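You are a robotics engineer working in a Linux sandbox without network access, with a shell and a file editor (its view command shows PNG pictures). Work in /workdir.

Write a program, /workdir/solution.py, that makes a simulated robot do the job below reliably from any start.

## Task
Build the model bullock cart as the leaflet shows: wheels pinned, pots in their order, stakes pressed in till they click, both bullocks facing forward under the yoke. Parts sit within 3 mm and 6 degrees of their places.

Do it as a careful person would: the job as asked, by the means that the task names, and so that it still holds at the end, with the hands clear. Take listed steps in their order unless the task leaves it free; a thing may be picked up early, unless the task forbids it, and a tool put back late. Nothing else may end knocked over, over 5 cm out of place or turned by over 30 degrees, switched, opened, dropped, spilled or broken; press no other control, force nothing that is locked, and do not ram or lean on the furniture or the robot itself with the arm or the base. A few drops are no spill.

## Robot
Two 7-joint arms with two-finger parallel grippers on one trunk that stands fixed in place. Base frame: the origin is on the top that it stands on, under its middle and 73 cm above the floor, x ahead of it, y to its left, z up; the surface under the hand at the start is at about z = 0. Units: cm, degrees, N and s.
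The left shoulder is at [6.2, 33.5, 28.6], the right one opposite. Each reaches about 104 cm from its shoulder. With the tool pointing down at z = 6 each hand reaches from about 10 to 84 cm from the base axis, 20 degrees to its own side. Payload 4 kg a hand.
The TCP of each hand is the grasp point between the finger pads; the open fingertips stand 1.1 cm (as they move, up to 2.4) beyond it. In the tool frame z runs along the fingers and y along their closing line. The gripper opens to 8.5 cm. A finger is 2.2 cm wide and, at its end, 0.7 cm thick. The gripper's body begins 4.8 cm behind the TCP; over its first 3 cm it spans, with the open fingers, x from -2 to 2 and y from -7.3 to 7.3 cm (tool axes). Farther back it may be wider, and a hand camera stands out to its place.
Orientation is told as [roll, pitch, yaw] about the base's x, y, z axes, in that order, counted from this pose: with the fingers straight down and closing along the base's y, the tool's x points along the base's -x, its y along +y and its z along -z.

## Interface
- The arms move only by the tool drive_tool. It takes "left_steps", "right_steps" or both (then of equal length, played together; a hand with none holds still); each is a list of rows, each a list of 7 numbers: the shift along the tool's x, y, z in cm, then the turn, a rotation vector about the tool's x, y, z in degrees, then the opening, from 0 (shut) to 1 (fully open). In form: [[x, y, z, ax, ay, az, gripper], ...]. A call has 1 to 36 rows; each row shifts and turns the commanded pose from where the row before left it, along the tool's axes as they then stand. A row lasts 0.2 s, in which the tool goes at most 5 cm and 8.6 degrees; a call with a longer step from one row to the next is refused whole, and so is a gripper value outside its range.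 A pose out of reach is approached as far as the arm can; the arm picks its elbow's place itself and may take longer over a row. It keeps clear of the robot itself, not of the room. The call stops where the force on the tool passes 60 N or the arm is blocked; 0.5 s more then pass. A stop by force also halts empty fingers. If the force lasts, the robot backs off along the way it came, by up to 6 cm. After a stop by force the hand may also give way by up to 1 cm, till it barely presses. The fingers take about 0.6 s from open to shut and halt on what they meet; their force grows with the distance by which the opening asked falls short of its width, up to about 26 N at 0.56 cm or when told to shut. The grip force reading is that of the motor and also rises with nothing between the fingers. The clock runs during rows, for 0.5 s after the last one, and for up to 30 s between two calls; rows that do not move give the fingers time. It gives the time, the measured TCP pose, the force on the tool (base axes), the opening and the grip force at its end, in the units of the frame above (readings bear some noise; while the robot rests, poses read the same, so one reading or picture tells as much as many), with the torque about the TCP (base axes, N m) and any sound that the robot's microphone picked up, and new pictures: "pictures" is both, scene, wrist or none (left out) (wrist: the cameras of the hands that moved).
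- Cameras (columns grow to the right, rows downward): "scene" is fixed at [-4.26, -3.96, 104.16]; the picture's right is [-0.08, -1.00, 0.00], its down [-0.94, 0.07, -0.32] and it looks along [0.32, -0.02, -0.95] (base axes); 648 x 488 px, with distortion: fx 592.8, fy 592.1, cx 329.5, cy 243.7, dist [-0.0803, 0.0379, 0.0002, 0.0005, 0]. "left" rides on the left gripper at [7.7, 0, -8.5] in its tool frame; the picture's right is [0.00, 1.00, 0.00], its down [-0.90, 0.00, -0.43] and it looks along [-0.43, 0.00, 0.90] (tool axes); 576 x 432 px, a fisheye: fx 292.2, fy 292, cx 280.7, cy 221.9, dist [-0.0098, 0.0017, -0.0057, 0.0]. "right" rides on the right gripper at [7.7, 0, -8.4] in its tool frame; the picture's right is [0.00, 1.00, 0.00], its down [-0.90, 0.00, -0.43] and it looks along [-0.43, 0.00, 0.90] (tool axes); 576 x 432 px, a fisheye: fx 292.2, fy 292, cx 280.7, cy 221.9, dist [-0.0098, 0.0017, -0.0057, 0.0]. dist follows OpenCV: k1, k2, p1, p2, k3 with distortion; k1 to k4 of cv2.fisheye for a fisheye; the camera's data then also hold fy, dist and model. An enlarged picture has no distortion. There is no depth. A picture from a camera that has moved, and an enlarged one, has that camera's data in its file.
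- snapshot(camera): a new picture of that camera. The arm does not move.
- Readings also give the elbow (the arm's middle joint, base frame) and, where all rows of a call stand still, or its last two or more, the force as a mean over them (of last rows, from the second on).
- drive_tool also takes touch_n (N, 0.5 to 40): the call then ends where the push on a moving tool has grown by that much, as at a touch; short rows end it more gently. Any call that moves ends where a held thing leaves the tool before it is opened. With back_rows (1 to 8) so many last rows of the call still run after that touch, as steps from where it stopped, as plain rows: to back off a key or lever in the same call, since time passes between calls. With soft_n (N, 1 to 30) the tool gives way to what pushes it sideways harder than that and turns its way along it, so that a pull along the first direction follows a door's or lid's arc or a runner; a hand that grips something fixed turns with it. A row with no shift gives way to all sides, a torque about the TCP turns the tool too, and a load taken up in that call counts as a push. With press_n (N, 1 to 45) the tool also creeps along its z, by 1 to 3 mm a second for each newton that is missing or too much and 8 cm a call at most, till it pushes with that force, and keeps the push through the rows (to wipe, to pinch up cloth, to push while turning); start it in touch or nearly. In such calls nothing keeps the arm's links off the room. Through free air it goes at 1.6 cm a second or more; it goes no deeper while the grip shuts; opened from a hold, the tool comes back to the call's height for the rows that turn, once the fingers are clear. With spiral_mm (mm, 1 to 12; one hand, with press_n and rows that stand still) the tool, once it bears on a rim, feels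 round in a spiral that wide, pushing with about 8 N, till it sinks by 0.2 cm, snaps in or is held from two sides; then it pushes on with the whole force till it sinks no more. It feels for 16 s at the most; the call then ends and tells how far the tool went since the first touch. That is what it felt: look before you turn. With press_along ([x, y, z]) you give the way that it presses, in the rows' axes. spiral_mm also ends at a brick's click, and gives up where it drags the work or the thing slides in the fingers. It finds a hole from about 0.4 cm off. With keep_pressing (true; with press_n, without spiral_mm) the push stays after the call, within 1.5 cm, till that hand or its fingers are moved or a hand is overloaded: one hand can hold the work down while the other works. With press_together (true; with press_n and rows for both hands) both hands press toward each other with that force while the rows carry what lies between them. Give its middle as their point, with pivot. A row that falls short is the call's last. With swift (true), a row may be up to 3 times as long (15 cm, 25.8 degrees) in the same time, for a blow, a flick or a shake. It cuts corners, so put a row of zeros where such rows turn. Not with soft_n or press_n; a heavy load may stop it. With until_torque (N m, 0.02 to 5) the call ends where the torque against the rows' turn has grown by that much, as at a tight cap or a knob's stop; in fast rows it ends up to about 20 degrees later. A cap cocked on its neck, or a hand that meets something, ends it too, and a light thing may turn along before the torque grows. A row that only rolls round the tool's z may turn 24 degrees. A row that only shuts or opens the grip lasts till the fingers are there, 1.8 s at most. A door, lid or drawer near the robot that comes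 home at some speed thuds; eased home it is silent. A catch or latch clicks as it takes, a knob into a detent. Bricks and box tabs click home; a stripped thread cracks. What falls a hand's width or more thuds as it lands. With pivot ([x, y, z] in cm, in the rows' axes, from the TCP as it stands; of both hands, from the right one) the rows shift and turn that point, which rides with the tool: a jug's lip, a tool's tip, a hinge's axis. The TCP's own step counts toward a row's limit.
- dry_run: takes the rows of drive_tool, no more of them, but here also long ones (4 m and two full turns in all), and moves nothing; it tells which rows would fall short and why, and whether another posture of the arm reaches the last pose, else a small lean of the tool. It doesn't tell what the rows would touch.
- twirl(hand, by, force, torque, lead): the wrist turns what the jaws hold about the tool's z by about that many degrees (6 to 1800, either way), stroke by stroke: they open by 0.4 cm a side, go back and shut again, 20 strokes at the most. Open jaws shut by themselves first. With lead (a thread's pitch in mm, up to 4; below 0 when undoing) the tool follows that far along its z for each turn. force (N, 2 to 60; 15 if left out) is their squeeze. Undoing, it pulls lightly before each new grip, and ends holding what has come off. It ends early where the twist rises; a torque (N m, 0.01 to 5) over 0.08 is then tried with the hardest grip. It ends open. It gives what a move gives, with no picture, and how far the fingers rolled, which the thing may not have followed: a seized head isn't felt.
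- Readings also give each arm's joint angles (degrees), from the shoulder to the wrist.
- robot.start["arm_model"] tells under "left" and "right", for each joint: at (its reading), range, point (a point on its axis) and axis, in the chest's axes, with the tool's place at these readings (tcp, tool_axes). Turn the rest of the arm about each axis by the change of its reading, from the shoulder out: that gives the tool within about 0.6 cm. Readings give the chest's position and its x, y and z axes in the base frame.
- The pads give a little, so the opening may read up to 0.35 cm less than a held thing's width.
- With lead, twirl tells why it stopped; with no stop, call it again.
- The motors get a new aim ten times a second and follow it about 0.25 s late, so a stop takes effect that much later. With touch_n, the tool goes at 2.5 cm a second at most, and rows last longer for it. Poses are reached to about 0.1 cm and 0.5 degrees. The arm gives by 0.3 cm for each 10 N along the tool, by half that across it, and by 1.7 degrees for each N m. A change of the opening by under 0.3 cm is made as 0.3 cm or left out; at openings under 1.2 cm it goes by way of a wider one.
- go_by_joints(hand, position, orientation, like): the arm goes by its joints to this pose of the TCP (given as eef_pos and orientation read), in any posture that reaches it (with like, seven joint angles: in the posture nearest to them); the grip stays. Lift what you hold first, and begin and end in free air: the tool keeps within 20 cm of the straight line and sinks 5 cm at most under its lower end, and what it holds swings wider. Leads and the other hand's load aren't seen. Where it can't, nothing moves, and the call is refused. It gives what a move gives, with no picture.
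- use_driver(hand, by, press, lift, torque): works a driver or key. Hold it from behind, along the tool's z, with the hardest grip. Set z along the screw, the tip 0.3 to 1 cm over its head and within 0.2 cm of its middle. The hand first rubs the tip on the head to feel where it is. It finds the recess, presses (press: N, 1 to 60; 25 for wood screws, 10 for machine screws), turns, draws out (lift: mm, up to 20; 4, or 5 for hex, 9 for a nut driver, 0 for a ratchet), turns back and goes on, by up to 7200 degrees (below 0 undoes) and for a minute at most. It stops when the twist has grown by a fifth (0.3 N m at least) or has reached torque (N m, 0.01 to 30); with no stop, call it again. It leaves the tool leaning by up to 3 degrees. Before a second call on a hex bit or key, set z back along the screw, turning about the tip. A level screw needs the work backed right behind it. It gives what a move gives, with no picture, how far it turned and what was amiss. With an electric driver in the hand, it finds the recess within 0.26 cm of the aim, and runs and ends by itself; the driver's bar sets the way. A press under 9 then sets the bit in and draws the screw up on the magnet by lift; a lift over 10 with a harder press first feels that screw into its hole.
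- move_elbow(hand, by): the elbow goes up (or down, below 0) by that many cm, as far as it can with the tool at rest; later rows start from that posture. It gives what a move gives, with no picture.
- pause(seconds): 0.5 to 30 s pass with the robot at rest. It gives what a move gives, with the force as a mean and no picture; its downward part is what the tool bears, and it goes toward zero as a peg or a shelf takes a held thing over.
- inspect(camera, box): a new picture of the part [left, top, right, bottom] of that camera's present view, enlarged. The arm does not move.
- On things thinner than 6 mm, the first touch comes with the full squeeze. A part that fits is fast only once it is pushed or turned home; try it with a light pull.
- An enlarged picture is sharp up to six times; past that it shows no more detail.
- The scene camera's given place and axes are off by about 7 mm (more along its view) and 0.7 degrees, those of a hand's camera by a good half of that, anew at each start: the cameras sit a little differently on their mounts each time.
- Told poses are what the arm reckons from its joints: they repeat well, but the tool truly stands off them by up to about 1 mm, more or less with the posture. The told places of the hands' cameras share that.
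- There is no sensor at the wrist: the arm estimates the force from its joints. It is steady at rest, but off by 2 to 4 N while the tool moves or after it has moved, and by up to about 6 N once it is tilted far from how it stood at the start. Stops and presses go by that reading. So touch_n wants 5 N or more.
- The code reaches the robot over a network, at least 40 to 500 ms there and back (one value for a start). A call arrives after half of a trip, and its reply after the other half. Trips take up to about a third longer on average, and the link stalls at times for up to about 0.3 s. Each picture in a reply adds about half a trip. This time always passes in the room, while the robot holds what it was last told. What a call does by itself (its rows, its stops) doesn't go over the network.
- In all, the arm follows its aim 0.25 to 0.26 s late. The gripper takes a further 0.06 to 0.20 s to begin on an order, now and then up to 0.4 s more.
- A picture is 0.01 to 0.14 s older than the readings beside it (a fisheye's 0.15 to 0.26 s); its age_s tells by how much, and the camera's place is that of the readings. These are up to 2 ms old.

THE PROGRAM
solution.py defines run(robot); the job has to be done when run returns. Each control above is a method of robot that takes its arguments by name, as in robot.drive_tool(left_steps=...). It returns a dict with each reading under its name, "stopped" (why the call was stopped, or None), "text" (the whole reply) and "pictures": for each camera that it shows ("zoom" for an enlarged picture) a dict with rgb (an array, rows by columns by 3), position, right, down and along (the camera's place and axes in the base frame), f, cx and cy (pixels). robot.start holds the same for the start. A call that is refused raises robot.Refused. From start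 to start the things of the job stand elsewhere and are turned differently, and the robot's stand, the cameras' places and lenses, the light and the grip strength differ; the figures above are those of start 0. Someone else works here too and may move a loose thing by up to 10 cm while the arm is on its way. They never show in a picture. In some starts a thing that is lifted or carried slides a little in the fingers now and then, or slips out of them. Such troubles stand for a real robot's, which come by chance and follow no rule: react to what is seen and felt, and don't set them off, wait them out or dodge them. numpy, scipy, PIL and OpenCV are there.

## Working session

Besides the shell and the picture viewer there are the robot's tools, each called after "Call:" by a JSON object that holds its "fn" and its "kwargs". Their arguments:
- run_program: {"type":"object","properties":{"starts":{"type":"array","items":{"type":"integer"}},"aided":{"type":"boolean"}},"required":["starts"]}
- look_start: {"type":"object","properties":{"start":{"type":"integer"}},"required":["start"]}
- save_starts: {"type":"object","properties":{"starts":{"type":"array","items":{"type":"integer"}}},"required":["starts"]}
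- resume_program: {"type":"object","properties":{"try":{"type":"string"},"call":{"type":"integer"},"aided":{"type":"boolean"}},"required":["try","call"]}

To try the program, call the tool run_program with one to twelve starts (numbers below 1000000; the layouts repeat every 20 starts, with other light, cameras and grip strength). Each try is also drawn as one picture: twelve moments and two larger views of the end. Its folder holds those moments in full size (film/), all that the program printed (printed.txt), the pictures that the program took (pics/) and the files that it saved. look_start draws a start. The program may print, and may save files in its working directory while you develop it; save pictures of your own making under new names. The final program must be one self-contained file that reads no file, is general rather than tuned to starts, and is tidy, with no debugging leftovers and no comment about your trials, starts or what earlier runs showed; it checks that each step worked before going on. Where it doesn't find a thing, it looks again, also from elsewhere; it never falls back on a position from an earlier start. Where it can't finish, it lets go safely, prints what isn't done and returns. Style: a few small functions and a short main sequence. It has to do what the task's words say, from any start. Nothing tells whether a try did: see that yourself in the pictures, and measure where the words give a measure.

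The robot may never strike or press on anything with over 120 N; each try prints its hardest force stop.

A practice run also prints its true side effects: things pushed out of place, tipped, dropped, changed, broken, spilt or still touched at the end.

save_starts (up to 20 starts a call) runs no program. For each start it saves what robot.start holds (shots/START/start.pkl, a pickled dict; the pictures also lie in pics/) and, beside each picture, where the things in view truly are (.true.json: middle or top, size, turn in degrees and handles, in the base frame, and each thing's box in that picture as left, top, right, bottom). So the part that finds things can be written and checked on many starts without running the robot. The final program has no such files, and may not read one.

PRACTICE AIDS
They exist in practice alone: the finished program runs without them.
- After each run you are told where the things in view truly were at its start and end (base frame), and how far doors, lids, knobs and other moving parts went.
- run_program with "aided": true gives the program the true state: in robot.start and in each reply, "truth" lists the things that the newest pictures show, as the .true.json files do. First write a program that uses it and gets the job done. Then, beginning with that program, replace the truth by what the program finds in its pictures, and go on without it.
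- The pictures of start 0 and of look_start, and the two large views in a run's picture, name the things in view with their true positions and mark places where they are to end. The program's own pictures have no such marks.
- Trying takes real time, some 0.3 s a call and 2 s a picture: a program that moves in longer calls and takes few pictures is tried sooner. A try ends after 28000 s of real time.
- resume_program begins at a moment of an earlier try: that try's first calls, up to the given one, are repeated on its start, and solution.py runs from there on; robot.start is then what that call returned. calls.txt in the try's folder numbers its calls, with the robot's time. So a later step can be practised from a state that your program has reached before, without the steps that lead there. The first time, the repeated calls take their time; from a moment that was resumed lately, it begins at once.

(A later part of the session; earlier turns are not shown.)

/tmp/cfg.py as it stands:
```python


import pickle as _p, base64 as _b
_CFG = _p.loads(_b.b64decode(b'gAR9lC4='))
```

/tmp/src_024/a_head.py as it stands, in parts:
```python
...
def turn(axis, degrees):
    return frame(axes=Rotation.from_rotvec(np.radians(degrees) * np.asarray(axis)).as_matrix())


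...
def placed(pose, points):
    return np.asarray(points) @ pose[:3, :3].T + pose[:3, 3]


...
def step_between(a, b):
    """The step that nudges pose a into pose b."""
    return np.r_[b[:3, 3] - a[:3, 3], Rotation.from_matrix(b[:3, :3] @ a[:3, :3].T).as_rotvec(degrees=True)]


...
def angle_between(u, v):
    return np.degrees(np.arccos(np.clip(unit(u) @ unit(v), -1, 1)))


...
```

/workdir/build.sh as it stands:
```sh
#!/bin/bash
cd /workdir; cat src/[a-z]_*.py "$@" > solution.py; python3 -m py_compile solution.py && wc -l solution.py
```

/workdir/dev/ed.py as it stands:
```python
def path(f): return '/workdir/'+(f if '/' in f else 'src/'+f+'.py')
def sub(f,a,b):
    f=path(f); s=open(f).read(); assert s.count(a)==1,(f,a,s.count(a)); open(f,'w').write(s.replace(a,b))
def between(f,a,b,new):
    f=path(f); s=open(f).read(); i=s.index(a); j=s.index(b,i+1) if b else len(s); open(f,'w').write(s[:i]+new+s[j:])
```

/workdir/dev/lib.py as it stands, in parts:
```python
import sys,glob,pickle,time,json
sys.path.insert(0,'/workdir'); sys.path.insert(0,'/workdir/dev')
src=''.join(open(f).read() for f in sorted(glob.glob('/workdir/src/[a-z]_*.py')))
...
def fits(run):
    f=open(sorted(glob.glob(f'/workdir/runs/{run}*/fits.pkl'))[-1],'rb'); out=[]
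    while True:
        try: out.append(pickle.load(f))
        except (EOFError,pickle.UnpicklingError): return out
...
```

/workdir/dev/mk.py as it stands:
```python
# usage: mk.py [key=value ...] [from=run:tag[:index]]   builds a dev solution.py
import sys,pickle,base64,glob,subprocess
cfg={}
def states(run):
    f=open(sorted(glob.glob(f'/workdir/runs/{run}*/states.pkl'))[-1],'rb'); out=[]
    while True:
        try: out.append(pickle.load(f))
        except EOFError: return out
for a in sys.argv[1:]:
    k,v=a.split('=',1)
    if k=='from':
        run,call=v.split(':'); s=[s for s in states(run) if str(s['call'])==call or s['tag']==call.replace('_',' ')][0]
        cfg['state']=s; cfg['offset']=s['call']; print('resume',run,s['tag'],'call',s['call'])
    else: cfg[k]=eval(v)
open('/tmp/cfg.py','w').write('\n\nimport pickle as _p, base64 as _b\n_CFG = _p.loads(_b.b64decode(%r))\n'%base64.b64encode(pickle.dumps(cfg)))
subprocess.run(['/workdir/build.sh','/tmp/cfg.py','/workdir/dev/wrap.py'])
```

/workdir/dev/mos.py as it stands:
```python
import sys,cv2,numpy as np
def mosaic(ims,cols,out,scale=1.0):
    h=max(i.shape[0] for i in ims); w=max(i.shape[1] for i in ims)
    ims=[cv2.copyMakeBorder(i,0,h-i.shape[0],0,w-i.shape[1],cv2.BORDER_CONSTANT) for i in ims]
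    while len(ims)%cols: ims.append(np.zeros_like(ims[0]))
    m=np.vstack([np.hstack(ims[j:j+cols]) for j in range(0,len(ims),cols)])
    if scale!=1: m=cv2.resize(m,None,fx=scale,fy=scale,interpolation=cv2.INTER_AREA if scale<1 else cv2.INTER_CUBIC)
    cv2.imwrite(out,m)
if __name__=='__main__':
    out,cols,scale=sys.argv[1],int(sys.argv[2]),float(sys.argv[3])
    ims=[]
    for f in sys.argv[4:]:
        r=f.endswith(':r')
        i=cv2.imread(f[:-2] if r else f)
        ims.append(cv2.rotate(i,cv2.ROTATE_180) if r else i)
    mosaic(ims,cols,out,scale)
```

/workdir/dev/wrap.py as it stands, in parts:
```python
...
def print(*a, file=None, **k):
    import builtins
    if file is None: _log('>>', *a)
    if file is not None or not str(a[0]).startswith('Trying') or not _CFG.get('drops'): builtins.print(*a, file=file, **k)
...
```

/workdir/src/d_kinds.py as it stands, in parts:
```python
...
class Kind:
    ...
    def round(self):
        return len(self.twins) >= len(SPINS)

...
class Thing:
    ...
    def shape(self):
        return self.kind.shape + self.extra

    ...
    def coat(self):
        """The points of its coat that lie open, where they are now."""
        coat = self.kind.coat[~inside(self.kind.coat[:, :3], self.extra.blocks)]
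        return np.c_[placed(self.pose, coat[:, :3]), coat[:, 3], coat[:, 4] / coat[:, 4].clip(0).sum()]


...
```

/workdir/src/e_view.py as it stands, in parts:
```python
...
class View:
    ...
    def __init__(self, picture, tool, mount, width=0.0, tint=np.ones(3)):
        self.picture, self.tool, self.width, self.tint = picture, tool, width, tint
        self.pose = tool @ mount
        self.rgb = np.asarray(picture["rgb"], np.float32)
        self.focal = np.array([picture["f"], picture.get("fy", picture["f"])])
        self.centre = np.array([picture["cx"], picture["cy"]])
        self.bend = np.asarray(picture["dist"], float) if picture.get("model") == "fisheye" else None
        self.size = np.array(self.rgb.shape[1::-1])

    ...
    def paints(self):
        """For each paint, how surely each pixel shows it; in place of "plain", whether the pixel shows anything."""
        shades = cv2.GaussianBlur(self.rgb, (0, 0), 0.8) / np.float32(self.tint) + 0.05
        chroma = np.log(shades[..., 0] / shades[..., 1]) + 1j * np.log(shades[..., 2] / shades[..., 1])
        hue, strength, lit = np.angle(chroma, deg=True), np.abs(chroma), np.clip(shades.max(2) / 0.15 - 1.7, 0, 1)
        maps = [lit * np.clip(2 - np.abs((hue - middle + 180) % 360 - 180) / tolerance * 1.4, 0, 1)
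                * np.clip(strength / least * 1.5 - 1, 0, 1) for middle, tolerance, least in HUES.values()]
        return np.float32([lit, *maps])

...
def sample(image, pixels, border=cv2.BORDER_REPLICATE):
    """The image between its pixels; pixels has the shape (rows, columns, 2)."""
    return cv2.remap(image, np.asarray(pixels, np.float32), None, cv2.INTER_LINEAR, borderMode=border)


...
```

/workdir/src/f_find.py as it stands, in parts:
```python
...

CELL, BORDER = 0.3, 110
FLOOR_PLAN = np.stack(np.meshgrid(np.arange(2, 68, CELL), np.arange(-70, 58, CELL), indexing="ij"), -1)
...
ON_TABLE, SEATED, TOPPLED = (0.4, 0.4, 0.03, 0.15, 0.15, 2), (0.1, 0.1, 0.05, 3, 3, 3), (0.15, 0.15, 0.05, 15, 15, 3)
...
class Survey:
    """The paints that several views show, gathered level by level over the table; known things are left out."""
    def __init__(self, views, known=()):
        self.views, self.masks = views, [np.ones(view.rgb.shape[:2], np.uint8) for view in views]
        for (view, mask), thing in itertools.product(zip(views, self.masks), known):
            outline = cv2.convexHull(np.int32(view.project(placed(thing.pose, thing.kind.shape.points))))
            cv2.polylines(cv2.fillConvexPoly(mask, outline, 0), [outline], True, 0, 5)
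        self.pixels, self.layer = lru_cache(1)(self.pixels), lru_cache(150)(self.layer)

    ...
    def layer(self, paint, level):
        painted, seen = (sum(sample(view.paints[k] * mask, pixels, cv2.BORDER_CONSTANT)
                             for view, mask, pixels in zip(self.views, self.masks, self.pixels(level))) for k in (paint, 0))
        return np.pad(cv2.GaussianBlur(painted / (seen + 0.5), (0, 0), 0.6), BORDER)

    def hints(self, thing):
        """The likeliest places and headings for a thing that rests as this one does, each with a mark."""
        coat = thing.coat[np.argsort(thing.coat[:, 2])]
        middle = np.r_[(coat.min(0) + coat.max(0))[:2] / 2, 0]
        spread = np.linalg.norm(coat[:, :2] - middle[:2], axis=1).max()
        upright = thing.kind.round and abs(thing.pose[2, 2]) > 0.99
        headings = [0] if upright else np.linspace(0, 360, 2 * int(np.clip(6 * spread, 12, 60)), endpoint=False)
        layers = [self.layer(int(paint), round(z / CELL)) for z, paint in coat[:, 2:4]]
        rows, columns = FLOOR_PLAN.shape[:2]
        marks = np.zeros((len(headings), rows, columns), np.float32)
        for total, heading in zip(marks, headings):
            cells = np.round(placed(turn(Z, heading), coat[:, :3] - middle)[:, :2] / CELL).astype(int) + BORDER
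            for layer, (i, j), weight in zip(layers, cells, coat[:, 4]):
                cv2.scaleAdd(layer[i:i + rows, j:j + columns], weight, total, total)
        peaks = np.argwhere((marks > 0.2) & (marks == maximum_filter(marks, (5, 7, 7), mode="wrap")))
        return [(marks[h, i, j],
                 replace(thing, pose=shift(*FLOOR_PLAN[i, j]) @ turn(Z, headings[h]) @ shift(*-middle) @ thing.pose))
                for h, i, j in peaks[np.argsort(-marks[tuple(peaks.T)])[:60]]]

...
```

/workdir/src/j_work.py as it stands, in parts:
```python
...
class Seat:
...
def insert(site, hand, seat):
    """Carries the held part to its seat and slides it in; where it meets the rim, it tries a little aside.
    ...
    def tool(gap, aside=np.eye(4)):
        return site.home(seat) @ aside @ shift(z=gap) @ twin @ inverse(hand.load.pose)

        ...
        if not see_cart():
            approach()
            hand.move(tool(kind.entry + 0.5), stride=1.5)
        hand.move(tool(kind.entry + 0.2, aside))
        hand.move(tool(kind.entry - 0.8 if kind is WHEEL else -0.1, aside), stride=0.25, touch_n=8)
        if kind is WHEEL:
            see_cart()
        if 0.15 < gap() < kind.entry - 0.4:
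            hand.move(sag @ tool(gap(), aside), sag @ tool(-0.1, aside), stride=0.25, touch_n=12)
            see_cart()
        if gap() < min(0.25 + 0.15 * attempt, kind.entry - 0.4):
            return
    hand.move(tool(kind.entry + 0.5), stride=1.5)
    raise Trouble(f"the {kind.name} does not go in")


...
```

Call:
{"fn": "run_program", "kwargs": {"starts": [40,41,42,43,45,47,51,53,55,56,58,59]}}

```text
start 40: the program ran to its end; ended at 1025 s after 655 calls; force stops 0; side effects: none; picture: runs/026_start40/film.png
truly, at the start (base frame, cm): cart body middle [30.3, -5.1, 4.8], turned -90.0 degrees; cart wheel middle [21.7, 20.5, 5.1], turned -5.0 degrees; brass linchpin middle [27.0, 25.5, 2.2], turned -5.0 degrees; side rail middle [26.8, -42.2, 1.1], turned 0.0 degrees; toy bullock middle [25.4, -33.4, 5.1], turned 0.0 degrees; cart wheel middle [35.7, 19.2, 5.1], turned -5.0 degrees; brass linchpin middle [31.4, 25.1, 2.2], turned -5.0 degrees; side rail middle [26.8, -38.0, 1.1], turned 0.0 degrees; toy bullock middle [25.4, -28.2, 5.1], turned 0.0 degrees; orange pot middle [42.3, -29.0, 3.1], turned 0.0 degrees; purple pot middle [42.3, -41.4, 3.1], turned 0.0 degrees; teal pot middle [42.3, -35.2, 3.1], turned 0.0 degrees; red yoke middle [37.4, -32.7, 1.1], turned 0.0 degrees; yellow stake middle [18.9, 33.0, 3.5], turned -5.0 degrees; yellow stake middle [23.3, 32.6, 3.5], turned -5.0 degrees; yellow stake middle [27.6, 32.2, 3.5], turned -5.0 degrees
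truly, at the end (base frame, cm): cart body middle [30.3, -5.1, 4.8], turned -90.0 degrees; cart wheel middle [36.0, 3.5, 6.3], turned -90.0 degrees; brass linchpin middle [22.5, 3.4, 6.8], turned 174.0 degrees; side rail middle [27.0, 3.5, 12.3], turned 90.0 degrees; toy bullock middle [34.2, -12.5, 6.1], turned -90.0 degrees; cart wheel middle [24.5, 3.4, 6.3], turned -90.0 degrees; brass linchpin middle [37.9, 3.5, 6.8], turned -6.0 degrees; side rail middle [33.4, 3.5, 12.3], turned 90.0 degrees; toy bullock middle [26.5, -12.6, 6.1], turned -90.0 degrees; orange pot middle [30.1, 8.1, 10.2], turned 60.0 degrees; purple pot middle [30.2, 3.4, 10.2], turned 75.0 degrees; teal pot middle [30.3, -1.2, 10.2], turned 60.0 degrees; red yoke middle [30.3, -14.8, 8.7], turned -90.0 degrees; yellow stake middle [33.5, -2.5, 10.4], turned -5.0 degrees; yellow stake middle [33.4, 3.5, 10.4], turned -20.0 degrees; yellow stake middle [33.4, 9.5, 10.4], turned -35.0 degrees

start 41: the simulator could not run this start; take another

start 42: the program ran to its end; ended at 1133 s after 643 calls; force stops 0; side effects: none; picture: runs/026_start42/film.png
truly, at the start (base frame, cm): cart body middle [35.8, -4.5, 4.8], turned 93.0 degrees; cart wheel middle [22.6, 21.0, 5.1], turned 0.0 degrees; brass linchpin middle [27.4, 26.5, 2.2], turned 0.0 degrees; side rail middle [26.0, -41.8, 1.1], turned 0.0 degrees; toy bullock middle [24.5, -33.0, 5.1], turned 0.0 degrees; cart wheel middle [36.6, 21.1, 5.1], turned 0.0 degrees; brass linchpin middle [31.8, 26.5, 2.2], turned 0.0 degrees; side rail middle [26.0, -37.6, 1.1], turned 0.0 degrees; toy bullock middle [24.5, -27.8, 5.1], turned 0.0 degrees; orange pot middle [41.5, -28.6, 3.1], turned 0.0 degrees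; purple pot middle [41.5, -41.0, 3.1], turned 0.0 degrees; teal pot middle [41.5, -34.8, 3.1], turned 0.0 degrees; red yoke middle [36.6, -32.3, 1.1], turned 0.0 degrees; yellow stake middle [18.6, 33.2, 3.5], turned 0.0 degrees; yellow stake middle [23.0, 33.2, 3.5], turned 0.0 degrees; yellow stake middle [27.4, 33.2, 3.5], turned 0.0 degrees
truly, at the end (base frame, cm): cart body middle [35.8, -4.5, 4.8], turned 93.0 degrees; cart wheel middle [30.5, -13.2, 6.3], turned -87.0 degrees; brass linchpin middle [28.6, -13.3, 6.8], turned -177.0 degrees; side rail middle [39.4, -12.8, 12.3], turned -87.0 degrees; toy bullock middle [31.7, 2.8, 6.1], turned 92.0 degrees; cart wheel middle [41.9, -12.7, 6.3], turned -87.0 degrees; brass linchpin middle [43.9, -12.7, 6.8], turned 17.0 degrees; side rail middle [33.0, -13.0, 12.3], turned -88.0 degrees; toy bullock middle [39.3, 3.2, 6.1], turned 92.0 degrees; orange pot middle [36.3, -17.6, 10.2], turned 17.0 degrees; purple pot middle [36.2, -12.9, 10.2], turned 47.0 degrees; teal pot middle [36.0, -8.4, 10.2], turned 32.0 degrees; red yoke middle [35.4, 5.4, 8.7], turned -87.0 degrees; yellow stake middle [32.7, -7.1, 10.4], turned -177.0 degrees; yellow stake middle [33.0, -13.1, 10.4], turned -163.0 degrees; yellow stake middle [33.3, -19.1, 10.4], turned 168.0 degrees

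start 43: the program ran to its end; ended at 1041 s after 624 calls; force stops 0; side effects: none; picture: runs/026_start43/film.png
truly, at the start (base frame, cm): cart body middle [35.5, 0.6, 4.8], turned -96.0 degrees; cart wheel middle [29.7, 25.7, 5.1], turned 2.0 degrees; brass linchpin middle [34.3, 31.4, 2.2], turned 2.0 degrees; side rail middle [31.7, -39.5, 1.1], turned 5.0 degrees; toy bullock middle [29.5, -30.9, 5.1], turned 5.0 degrees; cart wheel middle [43.7, 26.2, 5.1], turned 2.0 degrees; brass linchpin middle [38.7, 31.5, 2.2], turned 2.0 degrees; side rail middle [31.3, -35.3, 1.1], turned 5.0 degrees; toy bullock middle [29.0, -25.7, 5.1], turned 5.0 degrees; orange pot middle [46.0, -25.1, 3.1], turned 5.0 degrees; purple pot middle [47.0, -37.4, 3.1], turned 5.0 degrees; teal pot middle [46.5, -31.2, 3.1], turned 5.0 degrees; red yoke middle [41.4, -29.2, 1.1], turned 5.0 degrees; yellow stake middle [25.3, 37.7, 3.5], turned 2.0 degrees; yellow stake middle [29.7, 37.9, 3.5], turned 2.0 degrees; yellow stake middle [34.1, 38.1, 3.5], turned 2.0 degrees
truly, at the end (base frame, cm): cart body middle [35.5, 0.6, 4.8], turned -95.0 degrees; cart wheel middle [42.0, 8.5, 6.3], turned -95.0 degrees; brass linchpin middle [28.8, 9.8, 6.8], turned 162.0 degrees; side rail middle [33.1, 9.3, 12.3], turned 85.0 degrees; toy bullock middle [30.9, -6.4, 6.1], turned -96.0 degrees; cart wheel middle [30.6, 9.6, 6.3], turned -95.0 degrees; brass linchpin middle [43.9, 8.4, 6.8], turned -3.0 degrees; side rail middle [39.5, 8.9, 12.3], turned 84.0 degrees; toy bullock middle [38.6, -7.3, 6.1], turned -96.0 degrees; orange pot middle [36.7, 13.7, 10.2], turned 59.0 degrees; purple pot middle [36.3, 9.1, 10.2], turned 59.0 degrees; teal pot middle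 [35.8, 4.5, 10.2], turned 59.0 degrees; red yoke middle [34.6, -9.1, 8.7], turned -95.0 degrees; yellow stake middle [38.9, 2.8, 10.4], turned -19.0 degrees; yellow stake middle [39.5, 8.8, 10.4], turned -49.0 degrees; yellow stake middle [40.1, 14.8, 10.4], turned -3.0 degrees

start 45: the program ran to its end; ended at 1040 s after 637 calls; force stops 0; side effects: none; picture: runs/026_start45/film.png
truly, at the start (base frame, cm): cart body middle [32.0, 0.3, 4.8], turned -102.0 degrees; cart wheel middle [24.8, 24.8, 5.1], turned 0.0 degrees; brass linchpin middle [29.6, 30.3, 2.2], turned 0.0 degrees; side rail middle [25.9, -37.3, 1.1], turned 1.0 degrees; toy bullock middle [24.3, -28.5, 5.1], turned 1.0 degrees; cart wheel middle [38.8, 24.8, 5.1], turned 0.0 degrees; brass linchpin middle [34.0, 30.3, 2.2], turned 0.0 degrees; side rail middle [25.8, -33.1, 1.1], turned 1.0 degrees; toy bullock middle [24.2, -23.3, 5.1], turned 1.0 degrees; orange pot middle [41.2, -23.9, 3.1], turned 1.0 degrees; purple pot middle [41.3, -36.3, 3.1], turned 1.0 degrees; teal pot middle [41.3, -30.1, 3.1], turned 1.0 degrees; red yoke middle [36.3, -27.6, 1.1], turned 1.0 degrees; yellow stake middle [20.8, 37.0, 3.5], turned 0.0 degrees; yellow stake middle [25.2, 37.0, 3.5], turned 0.0 degrees; yellow stake middle [29.6, 37.0, 3.5], turned 0.0 degrees
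truly, at the end (base frame, cm): cart body middle [32.0, 0.3, 4.8], turned -102.0 degrees; cart wheel middle [39.3, 7.4, 6.3], turned -102.0 degrees; brass linchpin middle [41.3, 7.0, 6.8], turned -27.0 degrees; side rail middle [30.6, 9.2, 12.3], turned 78.0 degrees; toy bullock middle [34.1, -7.8, 6.1], turned -102.0 degrees; cart wheel middle [28.2, 9.8, 6.3], turned -102.0 degrees; brass linchpin middle [26.3, 10.2, 6.8], turned 168.0 degrees; side rail middle [36.8, 8.0, 12.3], turned 78.0 degrees; toy bullock middle [26.7, -6.2, 6.1], turned -102.0 degrees; orange pot middle [34.7, 13.0, 10.2], turned 49.0 degrees; purple pot middle [33.9, 8.6, 10.2], turned 64.0 degrees; teal pot middle [32.8, 4.1, 10.2], turned 49.0 degrees; red yoke middle [30.0, -9.3, 8.7], turned -102.0 degrees; yellow stake middle [35.7, 2.1, 10.4], turned 9.0 degrees; yellow stake middle [36.9, 7.9, 10.4], turned -27.0 degrees; yellow stake middle [38.1, 13.8, 10.4], turned -42.0 degrees

start 47: the simulator could not run this start; take another

start 51: the program ran to its end; ended at 1060 s after 638 calls; force stops 0; side effects: none; picture: runs/026_start51/film.png
truly, at the start (base frame, cm): cart body middle [38.2, 4.6, 4.8], turned -84.0 degrees; cart wheel middle [28.6, 30.9, 5.1], turned 2.0 degrees; brass linchpin middle [33.1, 36.6, 2.2], turned 2.0 degrees; side rail middle [30.9, -33.4, 1.1], turned -1.0 degrees; toy bullock middle [29.5, -24.6, 5.1], turned -1.0 degrees; cart wheel middle [42.6, 31.4, 5.1], turned 2.0 degrees; brass linchpin middle [37.5, 36.8, 2.2], turned 2.0 degrees; side rail middle [30.9, -29.2, 1.1], turned -1.0 degrees; toy bullock middle [29.6, -19.4, 5.1], turned -1.0 degrees; orange pot middle [46.5, -20.4, 3.1], turned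 -1.0 degrees; purple pot middle [46.4, -32.8, 3.1], turned -1.0 degrees; teal pot middle [46.5, -26.6, 3.1], turned -1.0 degrees; red yoke middle [41.6, -24.0, 1.1], turned -1.0 degrees; yellow stake middle [24.1, 42.9, 3.5], turned 2.0 degrees; yellow stake middle [28.5, 43.1, 3.5], turned 2.0 degrees; yellow stake middle [32.9, 43.3, 3.5], turned 2.0 degrees
truly, at the end (base frame, cm): cart body middle [38.2, 4.6, 4.8], turned -84.0 degrees; cart wheel middle [43.0, 13.7, 6.3], turned -83.0 degrees; brass linchpin middle [44.9, 13.9, 6.8], turned 9.0 degrees; side rail middle [34.0, 12.6, 12.3], turned 97.0 degrees; toy bullock middle [35.3, -3.2, 6.1], turned -84.0 degrees; cart wheel middle [31.6, 12.4, 6.3], turned -84.0 degrees; brass linchpin middle [29.7, 12.2, 6.8], turned 69.0 degrees; side rail middle [40.4, 13.5, 12.3], turned 97.0 degrees; toy bullock middle [42.8, -2.4, 6.1], turned -84.0 degrees; orange pot middle [36.7, 17.7, 10.2], turned 66.0 degrees; purple pot middle [37.2, 13.1, 10.2], turned 65.0 degrees; teal pot middle [37.7, 8.5, 10.2], turned 36.0 degrees; red yoke middle [39.2, -5.1, 8.7], turned -84.0 degrees; yellow stake middle [41.1, 7.4, 10.4], turned -68.0 degrees; yellow stake middle [40.4, 13.4, 10.4], turned -67.0 degrees; yellow stake middle [39.8, 19.4, 10.4], turned -7.0 degrees

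start 53: the program did not end by itself; ended at 117 s after 62 calls; force stops 0; side effects: none; picture: runs/026_start53/film.png
truly, at the start (base frame, cm): cart body middle [30.0, -14.1, 4.8], turned -93.0 degrees; cart wheel middle [23.0, 9.5, 5.1], turned 2.0 degrees; brass linchpin middle [27.6, 15.1, 2.2], turned 2.0 degrees; side rail middle [26.8, -51.0, 1.1], turned 1.0 degrees; toy bullock middle [25.2, -42.2, 5.1], turned 1.0 degrees; cart wheel middle [37.0, 10.0, 5.1], turned 2.0 degrees; brass linchpin middle [32.0, 15.3, 2.2], turned 2.0 degrees; side rail middle [26.7, -46.8, 1.1], turned 1.0 degrees; toy bullock middle [25.1, -37.0, 5.1], turned 1.0 degrees; orange pot middle [42.1, -37.6, 3.1], turned 1.0 degrees; purple pot middle [42.3, -50.0, 3.1], turned 1.0 degrees; teal pot middle [42.2, -43.8, 3.1], turned 1.0 degrees; red yoke middle [37.3, -41.4, 1.1], turned 1.0 degrees; yellow stake middle [18.5, 21.5, 3.5], turned 2.0 degrees; yellow stake middle [22.9, 21.7, 3.5], turned 2.0 degrees; yellow stake middle [27.3, 21.8, 3.5], turned 2.0 degrees
truly, at the end (base frame, cm): cart body middle [30.0, -14.1, 4.8], turned -93.0 degrees; cart wheel middle [23.0, 9.5, 5.1], turned 2.0 degrees; brass linchpin middle [27.6, 15.1, 2.2], turned 2.0 degrees; side rail middle [26.8, -51.0, 1.1], turned 1.0 degrees; toy bullock middle [25.2, -42.2, 5.1], turned 1.0 degrees; cart wheel middle [37.0, 10.0, 5.1], turned 2.0 degrees; brass linchpin middle [32.0, 15.3, 2.2], turned 2.0 degrees; side rail middle [26.7, -46.8, 1.1], turned 1.0 degrees; toy bullock middle [25.1, -37.0, 5.1], turned 1.0 degrees; orange pot middle [42.1, -37.6, 3.1], turned 1.0 degrees; purple pot middle [42.3, -50.0, 3.1], turned 1.0 degrees; teal pot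 middle [42.2, -43.8, 3.1], turned 1.0 degrees; red yoke middle [37.3, -41.4, 1.1], turned 1.0 degrees; yellow stake middle [18.5, 21.5, 3.5], turned 2.0 degrees; yellow stake middle [22.9, 21.7, 3.5], turned 2.0 degrees; yellow stake middle [27.3, 21.8, 3.5], turned 2.0 degrees

start 55: the program ran to its end; ended at 966 s after 621 calls; force stops 0; side effects: none; picture: runs/026_start55/film.png
truly, at the start (base frame, cm): cart body middle [39.8, 0.0, 4.8], turned -80.0 degrees; cart wheel middle [27.0, 26.2, 5.1], turned -3.0 degrees; brass linchpin middle [32.1, 31.4, 2.2], turned -3.0 degrees; side rail middle [31.8, -37.2, 1.1], turned 0.0 degrees; toy bullock middle [30.4, -28.4, 5.1], turned 0.0 degrees; cart wheel middle [41.0, 25.5, 5.1], turned -3.0 degrees; brass linchpin middle [36.5, 31.2, 2.2], turned -3.0 degrees; side rail middle [31.8, -33.0, 1.1], turned 0.0 degrees; toy bullock middle [30.4, -23.2, 5.1], turned 0.0 degrees; orange pot middle [47.3, -24.0, 3.1], turned 0.0 degrees; purple pot middle [47.3, -36.4, 3.1], turned 0.0 degrees; teal pot middle [47.3, -30.2, 3.1], turned 0.0 degrees; red yoke middle [42.4, -27.7, 1.1], turned 0.0 degrees; yellow stake middle [23.6, 38.5, 3.5], turned -3.0 degrees; yellow stake middle [28.0, 38.3, 3.5], turned -3.0 degrees; yellow stake middle [32.4, 38.1, 3.5], turned -3.0 degrees
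truly, at the end (base frame, cm): cart body middle [39.8, 0.0, 4.8], turned -80.0 degrees; cart wheel middle [44.0, 9.4, 6.3], turned -79.0 degrees; brass linchpin middle [45.8, 9.7, 6.8], turned -7.0 degrees; side rail middle [35.2, 7.7, 12.3], turned 101.0 degrees; toy bullock middle [45.0, -6.7, 6.1], turned -80.0 degrees; cart wheel middle [32.7, 7.3, 6.3], turned -80.0 degrees; brass linchpin middle [30.8, 7.0, 6.8], turned 83.0 degrees; side rail middle [41.4, 8.9, 12.3], turned 100.0 degrees; toy bullock middle [37.5, -8.1, 6.1], turned -79.0 degrees; orange pot middle [37.5, 12.8, 10.2], turned 55.0 degrees; purple pot middle [38.3, 8.3, 10.2], turned 55.0 degrees; teal pot middle [39.1, 3.8, 10.2], turned 56.0 degrees; red yoke middle [41.6, -9.6, 8.7], turned -79.0 degrees; yellow stake middle [42.5, 3.0, 10.4], turned -22.0 degrees; yellow stake middle [41.4, 8.9, 10.4], turned -52.0 degrees; yellow stake middle [40.4, 14.8, 10.4], turned -7.0 degrees

start 56: the program ran to its end; ended at 1084 s after 663 calls; force stops 0; side effects: none; picture: runs/026_start56/film.png
truly, at the start (base frame, cm): cart body middle [38.3, -14.5, 4.8], turned -85.0 degrees; cart wheel middle [29.8, 9.8, 5.1], turned 0.0 degrees; brass linchpin middle [34.6, 15.3, 2.2], turned 0.0 degrees; side rail middle [31.2, -51.2, 1.1], turned -2.0 degrees; toy bullock middle [30.1, -42.3, 5.1], turned -2.0 degrees; cart wheel middle [43.8, 9.8, 5.1], turned 0.0 degrees; brass linchpin middle [39.0, 15.3, 2.2], turned 0.0 degrees; side rail middle [31.3, -47.0, 1.1], turned -2.0 degrees; toy bullock middle [30.3, -37.1, 5.1], turned -2.0 degrees; orange pot middle [47.2, -38.6, 3.1], turned -2.0 degrees; purple pot middle [46.7, -51.0, 3.1], turned -2.0 degrees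; teal pot middle [46.9, -44.8, 3.1], turned -2.0 degrees; red yoke middle [42.2, -42.1, 1.1], turned -2.0 degrees; yellow stake middle [25.8, 22.0, 3.5], turned 0.0 degrees; yellow stake middle [30.2, 22.0, 3.5], turned 0.0 degrees; yellow stake middle [34.6, 22.0, 3.5], turned 0.0 degrees
truly, at the end (base frame, cm): cart body middle [38.3, -14.5, 4.8], turned -85.0 degrees; cart wheel middle [43.4, -5.5, 6.3], turned -85.0 degrees; brass linchpin middle [29.9, -6.7, 6.8], turned -161.0 degrees; side rail middle [34.2, -6.4, 12.3], turned 95.0 degrees; toy bullock middle [42.8, -21.7, 6.1], turned -86.0 degrees; cart wheel middle [31.8, -6.6, 6.3], turned -85.0 degrees; brass linchpin middle [45.1, -5.4, 6.8], turned 34.0 degrees; side rail middle [40.6, -5.8, 12.3], turned 96.0 degrees; toy bullock middle [35.1, -22.3, 6.1], turned -85.0 degrees; orange pot middle [37.0, -1.5, 10.2], turned 48.0 degrees; purple pot middle [37.5, -6.0, 10.2], turned 78.0 degrees; teal pot middle [37.8, -10.6, 10.2], turned 48.0 degrees; red yoke middle [39.1, -24.3, 8.7], turned 95.0 degrees; yellow stake middle [41.2, -11.8, 10.4], turned 5.0 degrees; yellow stake middle [40.7, -5.8, 10.4], turned 35.0 degrees; yellow stake middle [40.1, 0.2, 10.4], turned 35.0 degrees

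start 58: the program ran to its end; ended at 1188 s after 686 calls; force stops 0; side effects: none; picture: runs/026_start58/film.png
truly, at the start (base frame, cm): cart body middle [24.9, -15.9, 4.8], turned -87.0 degrees; cart wheel middle [19.6, 9.2, 5.1], turned 1.0 degrees; brass linchpin middle [24.4, 14.8, 2.2], turned 1.0 degrees; side rail middle [21.8, -52.2, 1.1], turned 0.0 degrees; toy bullock middle [20.4, -43.4, 5.1], turned 0.0 degrees; cart wheel middle [33.6, 9.3, 5.1], turned 1.0 degrees; brass linchpin middle [28.8, 14.8, 2.2], turned 1.0 degrees; side rail middle [21.8, -48.0, 1.1], turned 0.0 degrees; toy bullock middle [20.4, -38.2, 5.1], turned 0.0 degrees; orange pot middle [37.3, -39.0, 3.1], turned 0.0 degrees; purple pot middle [37.3, -51.4, 3.1], turned 0.0 degrees; teal pot middle [37.3, -45.2, 3.1], turned 0.0 degrees; red yoke middle [32.4, -42.7, 1.1], turned 0.0 degrees; yellow stake middle [15.5, 21.4, 3.5], turned 1.0 degrees; yellow stake middle [19.9, 21.4, 3.5], turned 1.0 degrees; yellow stake middle [24.3, 21.5, 3.5], turned 1.0 degrees
truly, at the end (base frame, cm): cart body middle [24.9, -15.8, 4.8], turned -87.0 degrees; cart wheel middle [30.3, -7.0, 6.3], turned -87.0 degrees; brass linchpin middle [32.0, -6.9, 6.8], turned 33.0 degrees; side rail middle [21.3, -7.6, 12.3], turned 93.0 degrees; toy bullock middle [21.5, -23.6, 6.1], turned -87.0 degrees; cart wheel middle [18.8, -7.6, 6.3], turned -87.0 degrees; brass linchpin middle [16.8, -7.7, 6.8], turned -132.0 degrees; side rail middle [27.6, -7.2, 12.3], turned 93.0 degrees; toy bullock middle [29.1, -23.2, 6.1], turned -87.0 degrees; orange pot middle [24.3, -2.8, 10.2], turned 77.0 degrees; purple pot middle [24.3, -7.2, 10.2], turned 78.0 degrees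; teal pot middle [24.7, -11.9, 10.2], turned 63.0 degrees; red yoke middle [25.4, -25.6, 8.7], turned 93.0 degrees; yellow stake middle [28.0, -13.2, 10.4], turned 19.0 degrees; yellow stake middle [27.7, -7.2, 10.4], turned 33.0 degrees; yellow stake middle [27.3, -1.2, 10.4], turned 3.0 degrees

start 59: the simulator could not run this start; take another
```

```bash
cd /workdir; ls runs/026_start53 runs/026_start41 2>&1 | head -30; cat runs/026_start53/printed.txt; tail -8 runs/026_start53/log.txt | cut -c1-200; tail -3 runs/026_start53/calls.txt | cut -c1-300; free -m; df -h /workdir /tmp; du -sh runs
```

```text
runs/026_start41:
log.txt
pics
printed.txt
replies.pkl
solution.py

runs/026_start53:
calls.txt
film
film.png
fits.pkl
log.txt
pics
printed.txt
replies.pkl
solution.py
  stock yoke got [([37.2, -41.3, 0.6], [-0.0, 0.0, 1.0])] marks [0.76, 0.76, 0.04, 0.03, 0.02, 0.02, 0.02, 0.01] 3.9s
  stock orange pot got [([42.1, -37.5, 0.6], [-0.0, -0.0, 1.0])] marks [0.57, 0.04, 0.04, 0.03, 0.03, 0.03, 0.02] 6.3s
  stock purple pot got [([42.3, -50.0, 0.6], [0.0, 0.0, 1.0])] marks [0.55] 4.8s
  stock teal pot got [([42.2, -43.8, 0.6], [-0.0, 0.0, 1.0])] marks [0.65] 5.1s
  stock stake got [([18.6, 21.6, 1.5], [0.0, -0.0, 1.0]), ([36.2, 22.2, 1.5], [-0.0, -0.0, 1.0])] marks [0.74, 0.71, 0.7, 0.7, 0.69, 0.69, 0.14, 0.13] 11.5s
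  stock linchpin got [([32.0, 15.3, 2.4], [0.0, -0.0, 1.0]), ([27.6, 15.1, 2.4], [-0.0, -0.0, 1.0])] marks [0.7, 0.66] 1.8s
  fit tray mark 0.63 at [ 31.68 -43.88   0.  ] step [ 0.06 -0.18  0.   -0.19  0.05  0.02]
  fit tray mark 0.60 at [29.77 15.79  0.  ] step [-0.01 -0.1   0.    0.32  0.05  0.13]
60 98.0 s drive_tool
61 98.1 s snapshot
62 117.1 s drive_tool
               total        used        free      shared  buff/cache   available
Mem:            3984         373        3269          13         579        3611
Swap:              0           0           0
Filesystem      Size  Used Avail Use% Mounted on
/dev/vda        252G   12G   70G  15% /
/dev/vda        252G   12G   70G  15% /
11G	runs
```

```bash
cd /workdir; dmesg 2>/dev/null | tail -20; for s in 41 47 59 53; do echo == $s; ls -la --time-style=full-iso runs/026_start$s | cut -c24-; tail -2 runs/026_start$s/log.txt | cut -c1-200; cat runs/026_start$s/printed.txt; done; for d in runs/026_*; do echo $d $(stat -c %y $d/solution.py | cut -c12-19) $(stat -c %y $d/log.txt | cut -c12-19); done
```

```text
== 41

nt     4096 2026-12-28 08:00:23.286049419 +0000 .
nt     4096 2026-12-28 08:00:54.892211436 +0000 ..
nt     4096 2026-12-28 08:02:11.140214223 +0000 .link
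nt     5164 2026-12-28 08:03:36.288217335 +0000 log.txt
nt     4096 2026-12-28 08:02:11.132638291 +0000 pics
nt        0 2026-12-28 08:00:20.837016135 +0000 printed.txt
nt 13014545 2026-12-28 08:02:11.180214225 +0000 replies.pkl
nt    94494 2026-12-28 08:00:20.329188706 +0000 solution.py
  stock orange pot got [([41.3, -28.3, 0.6], [0.0, -0.0, 1.0])] marks [0.53, 0.02] 7.6s
  stock purple pot got [([42.0, -40.7, 0.6], [0.0, -0.0, 1.0])] marks [0.65] 6.8s
== 47

nt     4096 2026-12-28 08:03:31.092217145 +0000 .
nt     4096 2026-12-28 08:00:54.892211436 +0000 ..
nt     4096 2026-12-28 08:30:19.384275927 +0000 .link
nt    94926 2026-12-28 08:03:33.180217222 +0000 fits.pkl
nt     5950 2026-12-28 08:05:11.656220821 +0000 log.txt
nt     4096 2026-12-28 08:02:01.744213880 +0000 pics
nt        0 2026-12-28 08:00:21.056210200 +0000 printed.txt
nt 13018203 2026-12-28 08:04:21.036218971 +0000 replies.pkl
nt    94494 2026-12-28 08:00:20.566712522 +0000 solution.py
  fit tray mark 0.58 at [34.65 16.46  0.01] step [-0.02 -0.05  0.01  0.31  0.01  0.21]
   #62 l 1r  [33.07 24.96 23.99] [  0.2   0.1 179.9] F [ 0.5 -1.7 -0.7] w 8.52 
== 59

nt     4096 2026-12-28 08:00:23.182612926 +0000 .
nt     4096 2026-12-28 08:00:54.892211436 +0000 ..
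nt     4096 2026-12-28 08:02:04.680623596 +0000 .link
nt     5292 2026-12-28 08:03:25.576216944 +0000 log.txt
nt     4096 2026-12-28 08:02:04.679993976 +0000 pics
nt        0 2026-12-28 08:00:20.937433839 +0000 printed.txt
nt 13014899 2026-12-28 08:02:04.701987525 +0000 replies.pkl
nt    94494 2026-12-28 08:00:20.457910098 +0000 solution.py
  stock purple pot got [([41.9, -40.3, 0.6], [-0.0, 0.0, 1.0])] marks [0.54] 6.2s
  stock teal pot got [([41.8, -34.1, 0.6], [0.0, 0.0, 1.0])] marks [0.63] 6.8s
== 53

nt     4096 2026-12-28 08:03:05.124216196 +0000 .
nt     4096 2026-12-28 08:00:54.892211436 +0000 ..
nt     1263 1970-01-01 00:00:00.000000000 +0000 calls.txt
nt     4096 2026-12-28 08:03:04.984216191 +0000 film
nt  1396294 1970-01-01 00:00:00.000000000 +0000 film.png
nt    94926 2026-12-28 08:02:42.596215373 +0000 fits.pkl
nt     5840 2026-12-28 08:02:42.596215373 +0000 log.txt
nt     4096 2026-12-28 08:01:54.005129082 +0000 pics
nt        0 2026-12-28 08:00:21.158222296 +0000 printed.txt
nt 13015782 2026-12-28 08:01:54.028213598 +0000 replies.pkl
nt    94494 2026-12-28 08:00:20.673464935 +0000 solution.py
  fit tray mark 0.63 at [ 31.68 -43.88   0.  ] step [ 0.06 -0.18  0.   -0.19  0.05  0.02]
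  fit tray mark 0.60 at [29.77 15.79  0.  ] step [-0.01 -0.1   0.    0.32  0.05  0.13]
runs/026_start40 08:00:34 08:53:27
runs/026_start41 08:00:20 08:03:36
runs/026_start42 08:00:52 08:56:46
runs/026_start43 08:00:53 08:53:20
runs/026_start45 08:00:35 08:54:31
runs/026_start47 08:00:20 08:05:11
runs/026_start51 08:00:35 08:54:24
runs/026_start53 08:00:20 08:02:42
runs/026_start55 08:00:54 08:53:13
runs/026_start56 08:00:54 08:55:23
runs/026_start58 08:00:35 08:57:52
runs/026_start59 08:00:20 08:03:25
```

```bash
cd /workdir; cat > /tmp/e6.py <<'E'
import sys; sys.path.insert(0,'/workdir/dev')
from ed import *
sub('e_view','return np.float32([lit, *maps])','return np.float16([lit, *maps])')
sub('e_view','''        self.rgb = np.asarray(picture["rgb"], np.float32)
''','''        self.rgb = picture["rgb"]
''')
sub('e_view','cv2.GaussianBlur(self.rgb, (0, 0), 0.8)','cv2.GaussianBlur(np.float32(self.rgb), (0, 0), 0.8)')
sub('e_view','return cv2.remap(image, np.asarray(pixels, np.float32), None','return cv2.remap(np.float32(image), np.float32(pixels), None')
sub('f_find','CELL, BORDER = 0.3, 110','CELL = 0.3')
sub('f_find','return np.pad(cv2.GaussianBlur(painted / (seen + 0.5), (0, 0), 0.6), BORDER)','return cv2.GaussianBlur(painted / (seen + 0.5), (0, 0), 0.6)')
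sub('f_find','''        layers = [self.layer(int(paint), round(z / CELL)) for z, paint in coat[:, 2:4]]
        rows, columns = FLOOR_PLAN.shape[:2]
        marks = np.zeros((len(headings), rows, columns), np.float32)
        for total, heading in zip(marks, headings):
            cells = np.round(placed(turn(Z, heading), coat[:, :3] - middle)[:, :2] / CELL).astype(int) + BORDER
            for layer, (i, j), weight in zip(layers, cells, coat[:, 4]):
                cv2.scaleAdd(layer[i:i + rows, j:j + columns], weight, total, total)
''','''        (rows, columns), border = FLOOR_PLAN.shape[:2], int(spread / CELL) + 1
        cells = np.array([placed(turn(Z, heading), coat[:, :3] - middle)[:, :2] / CELL + border for heading in headings])
        marks = np.zeros((len(headings), rows, columns), np.float32)
        for (z, paint, weight), corners in zip(coat[:, 2:], np.int32(cells.round()).swapaxes(0, 1)):
            layer = np.pad(self.layer(int(paint), round(z / CELL)), border)
            for total, (i, j) in zip(marks, corners):
                cv2.scaleAdd(layer[i:i + rows, j:j + columns], weight, total, total)
''')
sub('f_find','lru_cache(150)(self.layer)','lru_cache(80)(self.layer)')
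E
python3 /tmp/e6.py; python3 dev/replay.py 026_start40 200
```

```text
85 MB peak, 85 now, 1s
61 318 MB peak, 280 now, 29s
117 318 MB peak, 280 now, 41s
157 318 MB peak, 280 now, 46s
end at 201 snapshot snapshot 318 MB peak, 280 now, 48s
```

```bash
cd /workdir; cat > /tmp/e7.py <<'E'
import sys; sys.path.insert(0,'/workdir/dev')
from ed import *
between('f_find','        cells = np.array([placed(turn(Z, heading)','        return [(marks[h, i, j],','''        padded = lru_cache(lambda paint, level: np.pad(self.layer(paint, level), border))
        layers = [padded(int(paint), round(z / CELL)) for z, paint in coat[:, 2:4]]
        marks = np.zeros((len(headings), rows, columns), np.uint8)
        for k, heading in enumerate(headings):
            cells = np.round(placed(turn(Z, heading), coat[:, :3] - middle)[:, :2] / CELL).astype(int) + border
            total = np.zeros((rows, columns), np.float32)
            for layer, (i, j), weight in zip(layers, cells, coat[:, 4]):
                cv2.scaleAdd(layer[i:i + rows, j:j + columns], weight, total, total)
            marks[k] = total
        peaks = np.argwhere((marks > 0.2) & (marks == maximum_filter(marks, (5, 7, 7), mode="wrap")))
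''')
sub('f_find','''        marks = np.zeros((len(headings), rows, columns), np.uint8)
        for k, heading in enumerate(headings):''','''        marks = np.zeros((len(headings), rows, columns), np.float32)
        for total, heading in zip(marks, headings):''')
sub('f_find','''            total = np.zeros((rows, columns), np.float32)
''','')
sub('f_find','''            marks[k] = total
''','')
sub('f_find','np.clip(6 * spread, 12, 60)','np.clip(6 * spread, 12, 60)')
E
python3 /tmp/e7.py; cat > /tmp/m.py <<'E'
import tracemalloc,sys
sys.argv=['x','026_start40','61']
s=open('/workdir/dev/replay.py').read().replace("print(rss())\ntry","""
_h=Survey.hints
def h(self,t):
    r=_h(self,t); print(t.kind.name,len(self.views),rss()); return r
Survey.hints=h
try""")
exec(s)
E
python3 /tmp/m.py
```

```text
cart 1 209 MB peak, 102 now, 1s
leaflet 1 215 MB peak, 107 now, 2s
cart 1 223 MB peak, 137 now, 2s
leaflet 1 234 MB peak, 126 now, 3s
leaflet 12 310 MB peak, 225 now, 6s
wheel 12 310 MB peak, 232 now, 9s
bullock 12 310 MB peak, 221 now, 12s
rail 12 310 MB peak, 236 now, 14s
yoke 12 310 MB peak, 221 now, 16s
orange pot 12 310 MB peak, 242 now, 18s
purple pot 12 310 MB peak, 248 now, 20s
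teal pot 12 310 MB peak, 255 now, 22s
stake 12 310 MB peak, 255 now, 23s
linchpin 12 310 MB peak, 255 now, 24s
61 310 MB peak, 255 now, 25s
end at 62 drive_tool drive_tool 310 MB peak, 255 now, 25s
```

```bash
cd /workdir; cat > dev/own.py <<'E'
# what the program itself saw in unaided dev runs: cart drift, low marks, pin leans, retries
exec(open('/workdir/dev/lib.py').read())
import re
for d in sorted(glob.glob(f'/workdir/runs/{sys.argv[1]}*')):
    n=d.split('/')[-1]; log=open(d+'/log.txt').read()
    try: FF=fits(n)
    except Exception: continue
    carts=[f for f in FF if f['kind']=='cart']
    if not carts: continue
    jumps=[(f['call'],round(float(np.linalg.norm(step_between(f['before'],f['after'])[:2])),2)) for f in carts if len(f['views'])==1]
    pins=[f for f in FF if f['kind']=='linchpin' and f['args'] and f['args'][0]==TOPPLED]
    best={}
    for f in pins:
        if f['mark']>best.get(f['call'],(0,))[0]: best[f['call']]=(f['mark'],round(float(angle_between(f['after'][:3,2],Z)),1))
    seen=[(f['call'],f['kind'][:5],round(float(np.linalg.norm(step_between(f['before'],f['after'])[:3])),2)) for f in FF if len(f['views'])==1 and f['args'] and f['args'][0]==SEATED and f['args'][1]==0.15]
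    last=[f for f in FF if len(f['views'])>3 and f['call']==FF[-1]['call']]
    print(n,'cartmin %.2f'%min(f['mark'] for f in carts),'jumps',[j for j in jumps if j[1]>0.3],'off',[s for s in seen if s[2]>0.15],'pins',[(c,v[1]) for c,v in best.items()][-9:],'review',sorted((round(float(f['mark']),2),f['kind'][:5]) for f in last)[:2])
    for l in log.splitlines():
        if l.startswith(('!!','>> Not','>> The')) or re.match(r'\S*(Error|Trouble|_Stop)',l): print('    ',l[:170])
E
python3 dev/own.py 026; for s in 56 58; do awk '/== fill 0 wheel/,/== fill 2/' runs/026_start$s/log.txt | grep -A6 "'touch_n': 12" | cut -c1-160; done
```

```text
026_start40 cartmin 0.44 jumps [] off [] pins [(145, 7.6), (155, 6.4), (185, 5.3), (189, 6.0), (193, 6.0), (202, 8.2), (207, 6.8), (617, 6.4), (625, 5.5)] review [(0.2, 'stake'), (0.26, 'stake')]
026_start42 cartmin 0.49 jumps [] off [(238, 'purpl', 0.16)] pins [(147, 8.3), (151, 4.7), (181, 7.7), (190, 6.7), (603, 5.9), (611, 4.6)] review [(0.28, 'linch'), (0.3, 'stake')]
026_start43 cartmin 0.42 jumps [] off [] pins [(146, 10.3), (150, 6.9), (162, 7.2), (192, 7.7), (197, 7.7), (584, 4.7), (592, 7.9)] review [(0.2, 'stake'), (0.21, 'stake')]
026_start45 cartmin 0.46 jumps [] off [(237, 'purpl', 0.17)] pins [(147, 8.4), (152, 7.4), (183, 6.8), (189, 6.0), (599, 4.6), (607, 7.0)] review [(0.22, 'stake'), (0.23, 'stake')]
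026_start51 cartmin 0.39 jumps [] off [(147, 'linch', 0.16)] pins [(154, 8.8), (158, 6.5), (169, 6.6), (199, 5.1), (599, 5.7), (607, 5.5)] review [(0.15, 'stake'), (0.21, 'stake')]
026_start55 cartmin 0.44 jumps [] off [] pins [(147, 5.7), (177, 8.8), (181, 7.4), (583, 4.8), (591, 6.4)] review [(0.24, 'stake'), (0.27, 'stake')]
026_start56 cartmin 0.44 jumps [] off [(118, 'wheel', 0.18)] pins [(148, 6.6), (152, 5.5), (183, 7.2), (190, 6.9), (198, 6.5), (204, 6.8), (210, 5.5), (624, 6.9), (632, 6.9)] review [(0.24, 'stake'), (0.28, 'stake')]
026_start58 cartmin 0.37 jumps [] off [] pins [(146, 7.2), (150, 5.1), (180, 8.5), (192, 7.6), (648, 4.5), (655, 4.6)] review [(0.18, 'stake'), (0.19, 'stake')]
   #88 l 15r {'touch_n': 12} [31.86 -6.71 11.89] [ 0.  -0.2 95.1] F [-1.5 -0.1  4.6] w 0.99 
   #89 snapshot left 
  fit cart mark 0.87 at [37.53 -6.05 -0.04] step [ 0.02  0.03 -0.04  0.17 -0.03 -0.02]
   #90 l 1r  [31.87 -6.69 11.88] [-0.1 -0.1 95.1] F [ 0.7 -0.8 -0.4] w 1.83 
   #91 snapshot left 
  fit cart mark 0.88 at [37.54 -6.05 -0.04] step [ 0.01  0.   -0.04  0.15 -0.01 -0.02]
   #92 inspect left 
--
   #114 l 15r {'touch_n': 12} [43.34 -5.62 11.94] [-0.4  0.2 95.4] F [3.4 0.1 3.4] w 0.99 
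   #115 snapshot left 
  fit cart mark 0.84 at [37.51 -6.02 -0.05] step [ 0.    0.05 -0.05  0.13 -0.02  0.04]
   #116 l 1r  [43.34 -5.6  11.92] [-0.3  0.2 95.4] F [ 1.2  0.8 -0.1] w 1.83 
   #117 snapshot left 
  fit cart mark 0.82 at [37.5  -6.   -0.05] step [-0.01  0.02 -0.05  0.16 -0.   -0.01]
   #118 inspect left 
   #86 l 15r {'touch_n': 12} [18.83 -7.85 11.94] [ 0.5 -0.2 93.1] F [-2.4  1.5  4.4] w 0.99 
   #87 snapshot left 
  fit cart mark 0.88 at [24.48 -7.35 -0.04] step [ 0.02  0.01 -0.04  0.18  0.02  0.01]
   #88 l 1r  [18.82 -7.85 11.94] [ 0.4 -0.2 93.2] F [-0.1  0.4 -0.4] w 1.83 
   #89 snapshot left 
  fit cart mark 0.85 at [24.48 -7.34 -0.04] step [-0.    0.   -0.04  0.19  0.02 -0.  ]
   #90 inspect left 
--
   #112 l 15r {'touch_n': 12} [30.23 -7.11 11.99] [-0.6 -0.5 92.9] F [ 2.1 -0.4  3.1] w 0.99 
   #113 snapshot left 
  fit cart mark 0.87 at [24.45 -7.33 -0.02] step [-0.03  0.03 -0.02  0.11 -0.03 -0.05]
   #114 l 1r  [30.22 -7.11 11.98] [-0.5 -0.5 92.9] F [ 0.5 -0.2 -0.6] w 1.83 
   #115 snapshot left 
  fit cart mark 0.87 at [24.44 -7.33 -0.02] step [-0.01  0.   -0.02  0.12 -0.01 -0.02]
   #116 inspect left 
```

```bash
cd /workdir; python3 - <<'E'
import sys; sys.path.insert(0,'/workdir/dev')
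from ed import *
sub('j_work','sag @ tool(-0.1, aside), stride=0.25, touch_n=12)','sag @ tool(-0.2, aside), stride=0.25, touch_n=12)')
E
rm -rf runs/00[1-6]_* runs/01[0-7]_*/replies.pkl runs/01[0-7]_*/pics; python3 dev/mk.py
```

```text
1841 solution.py
```

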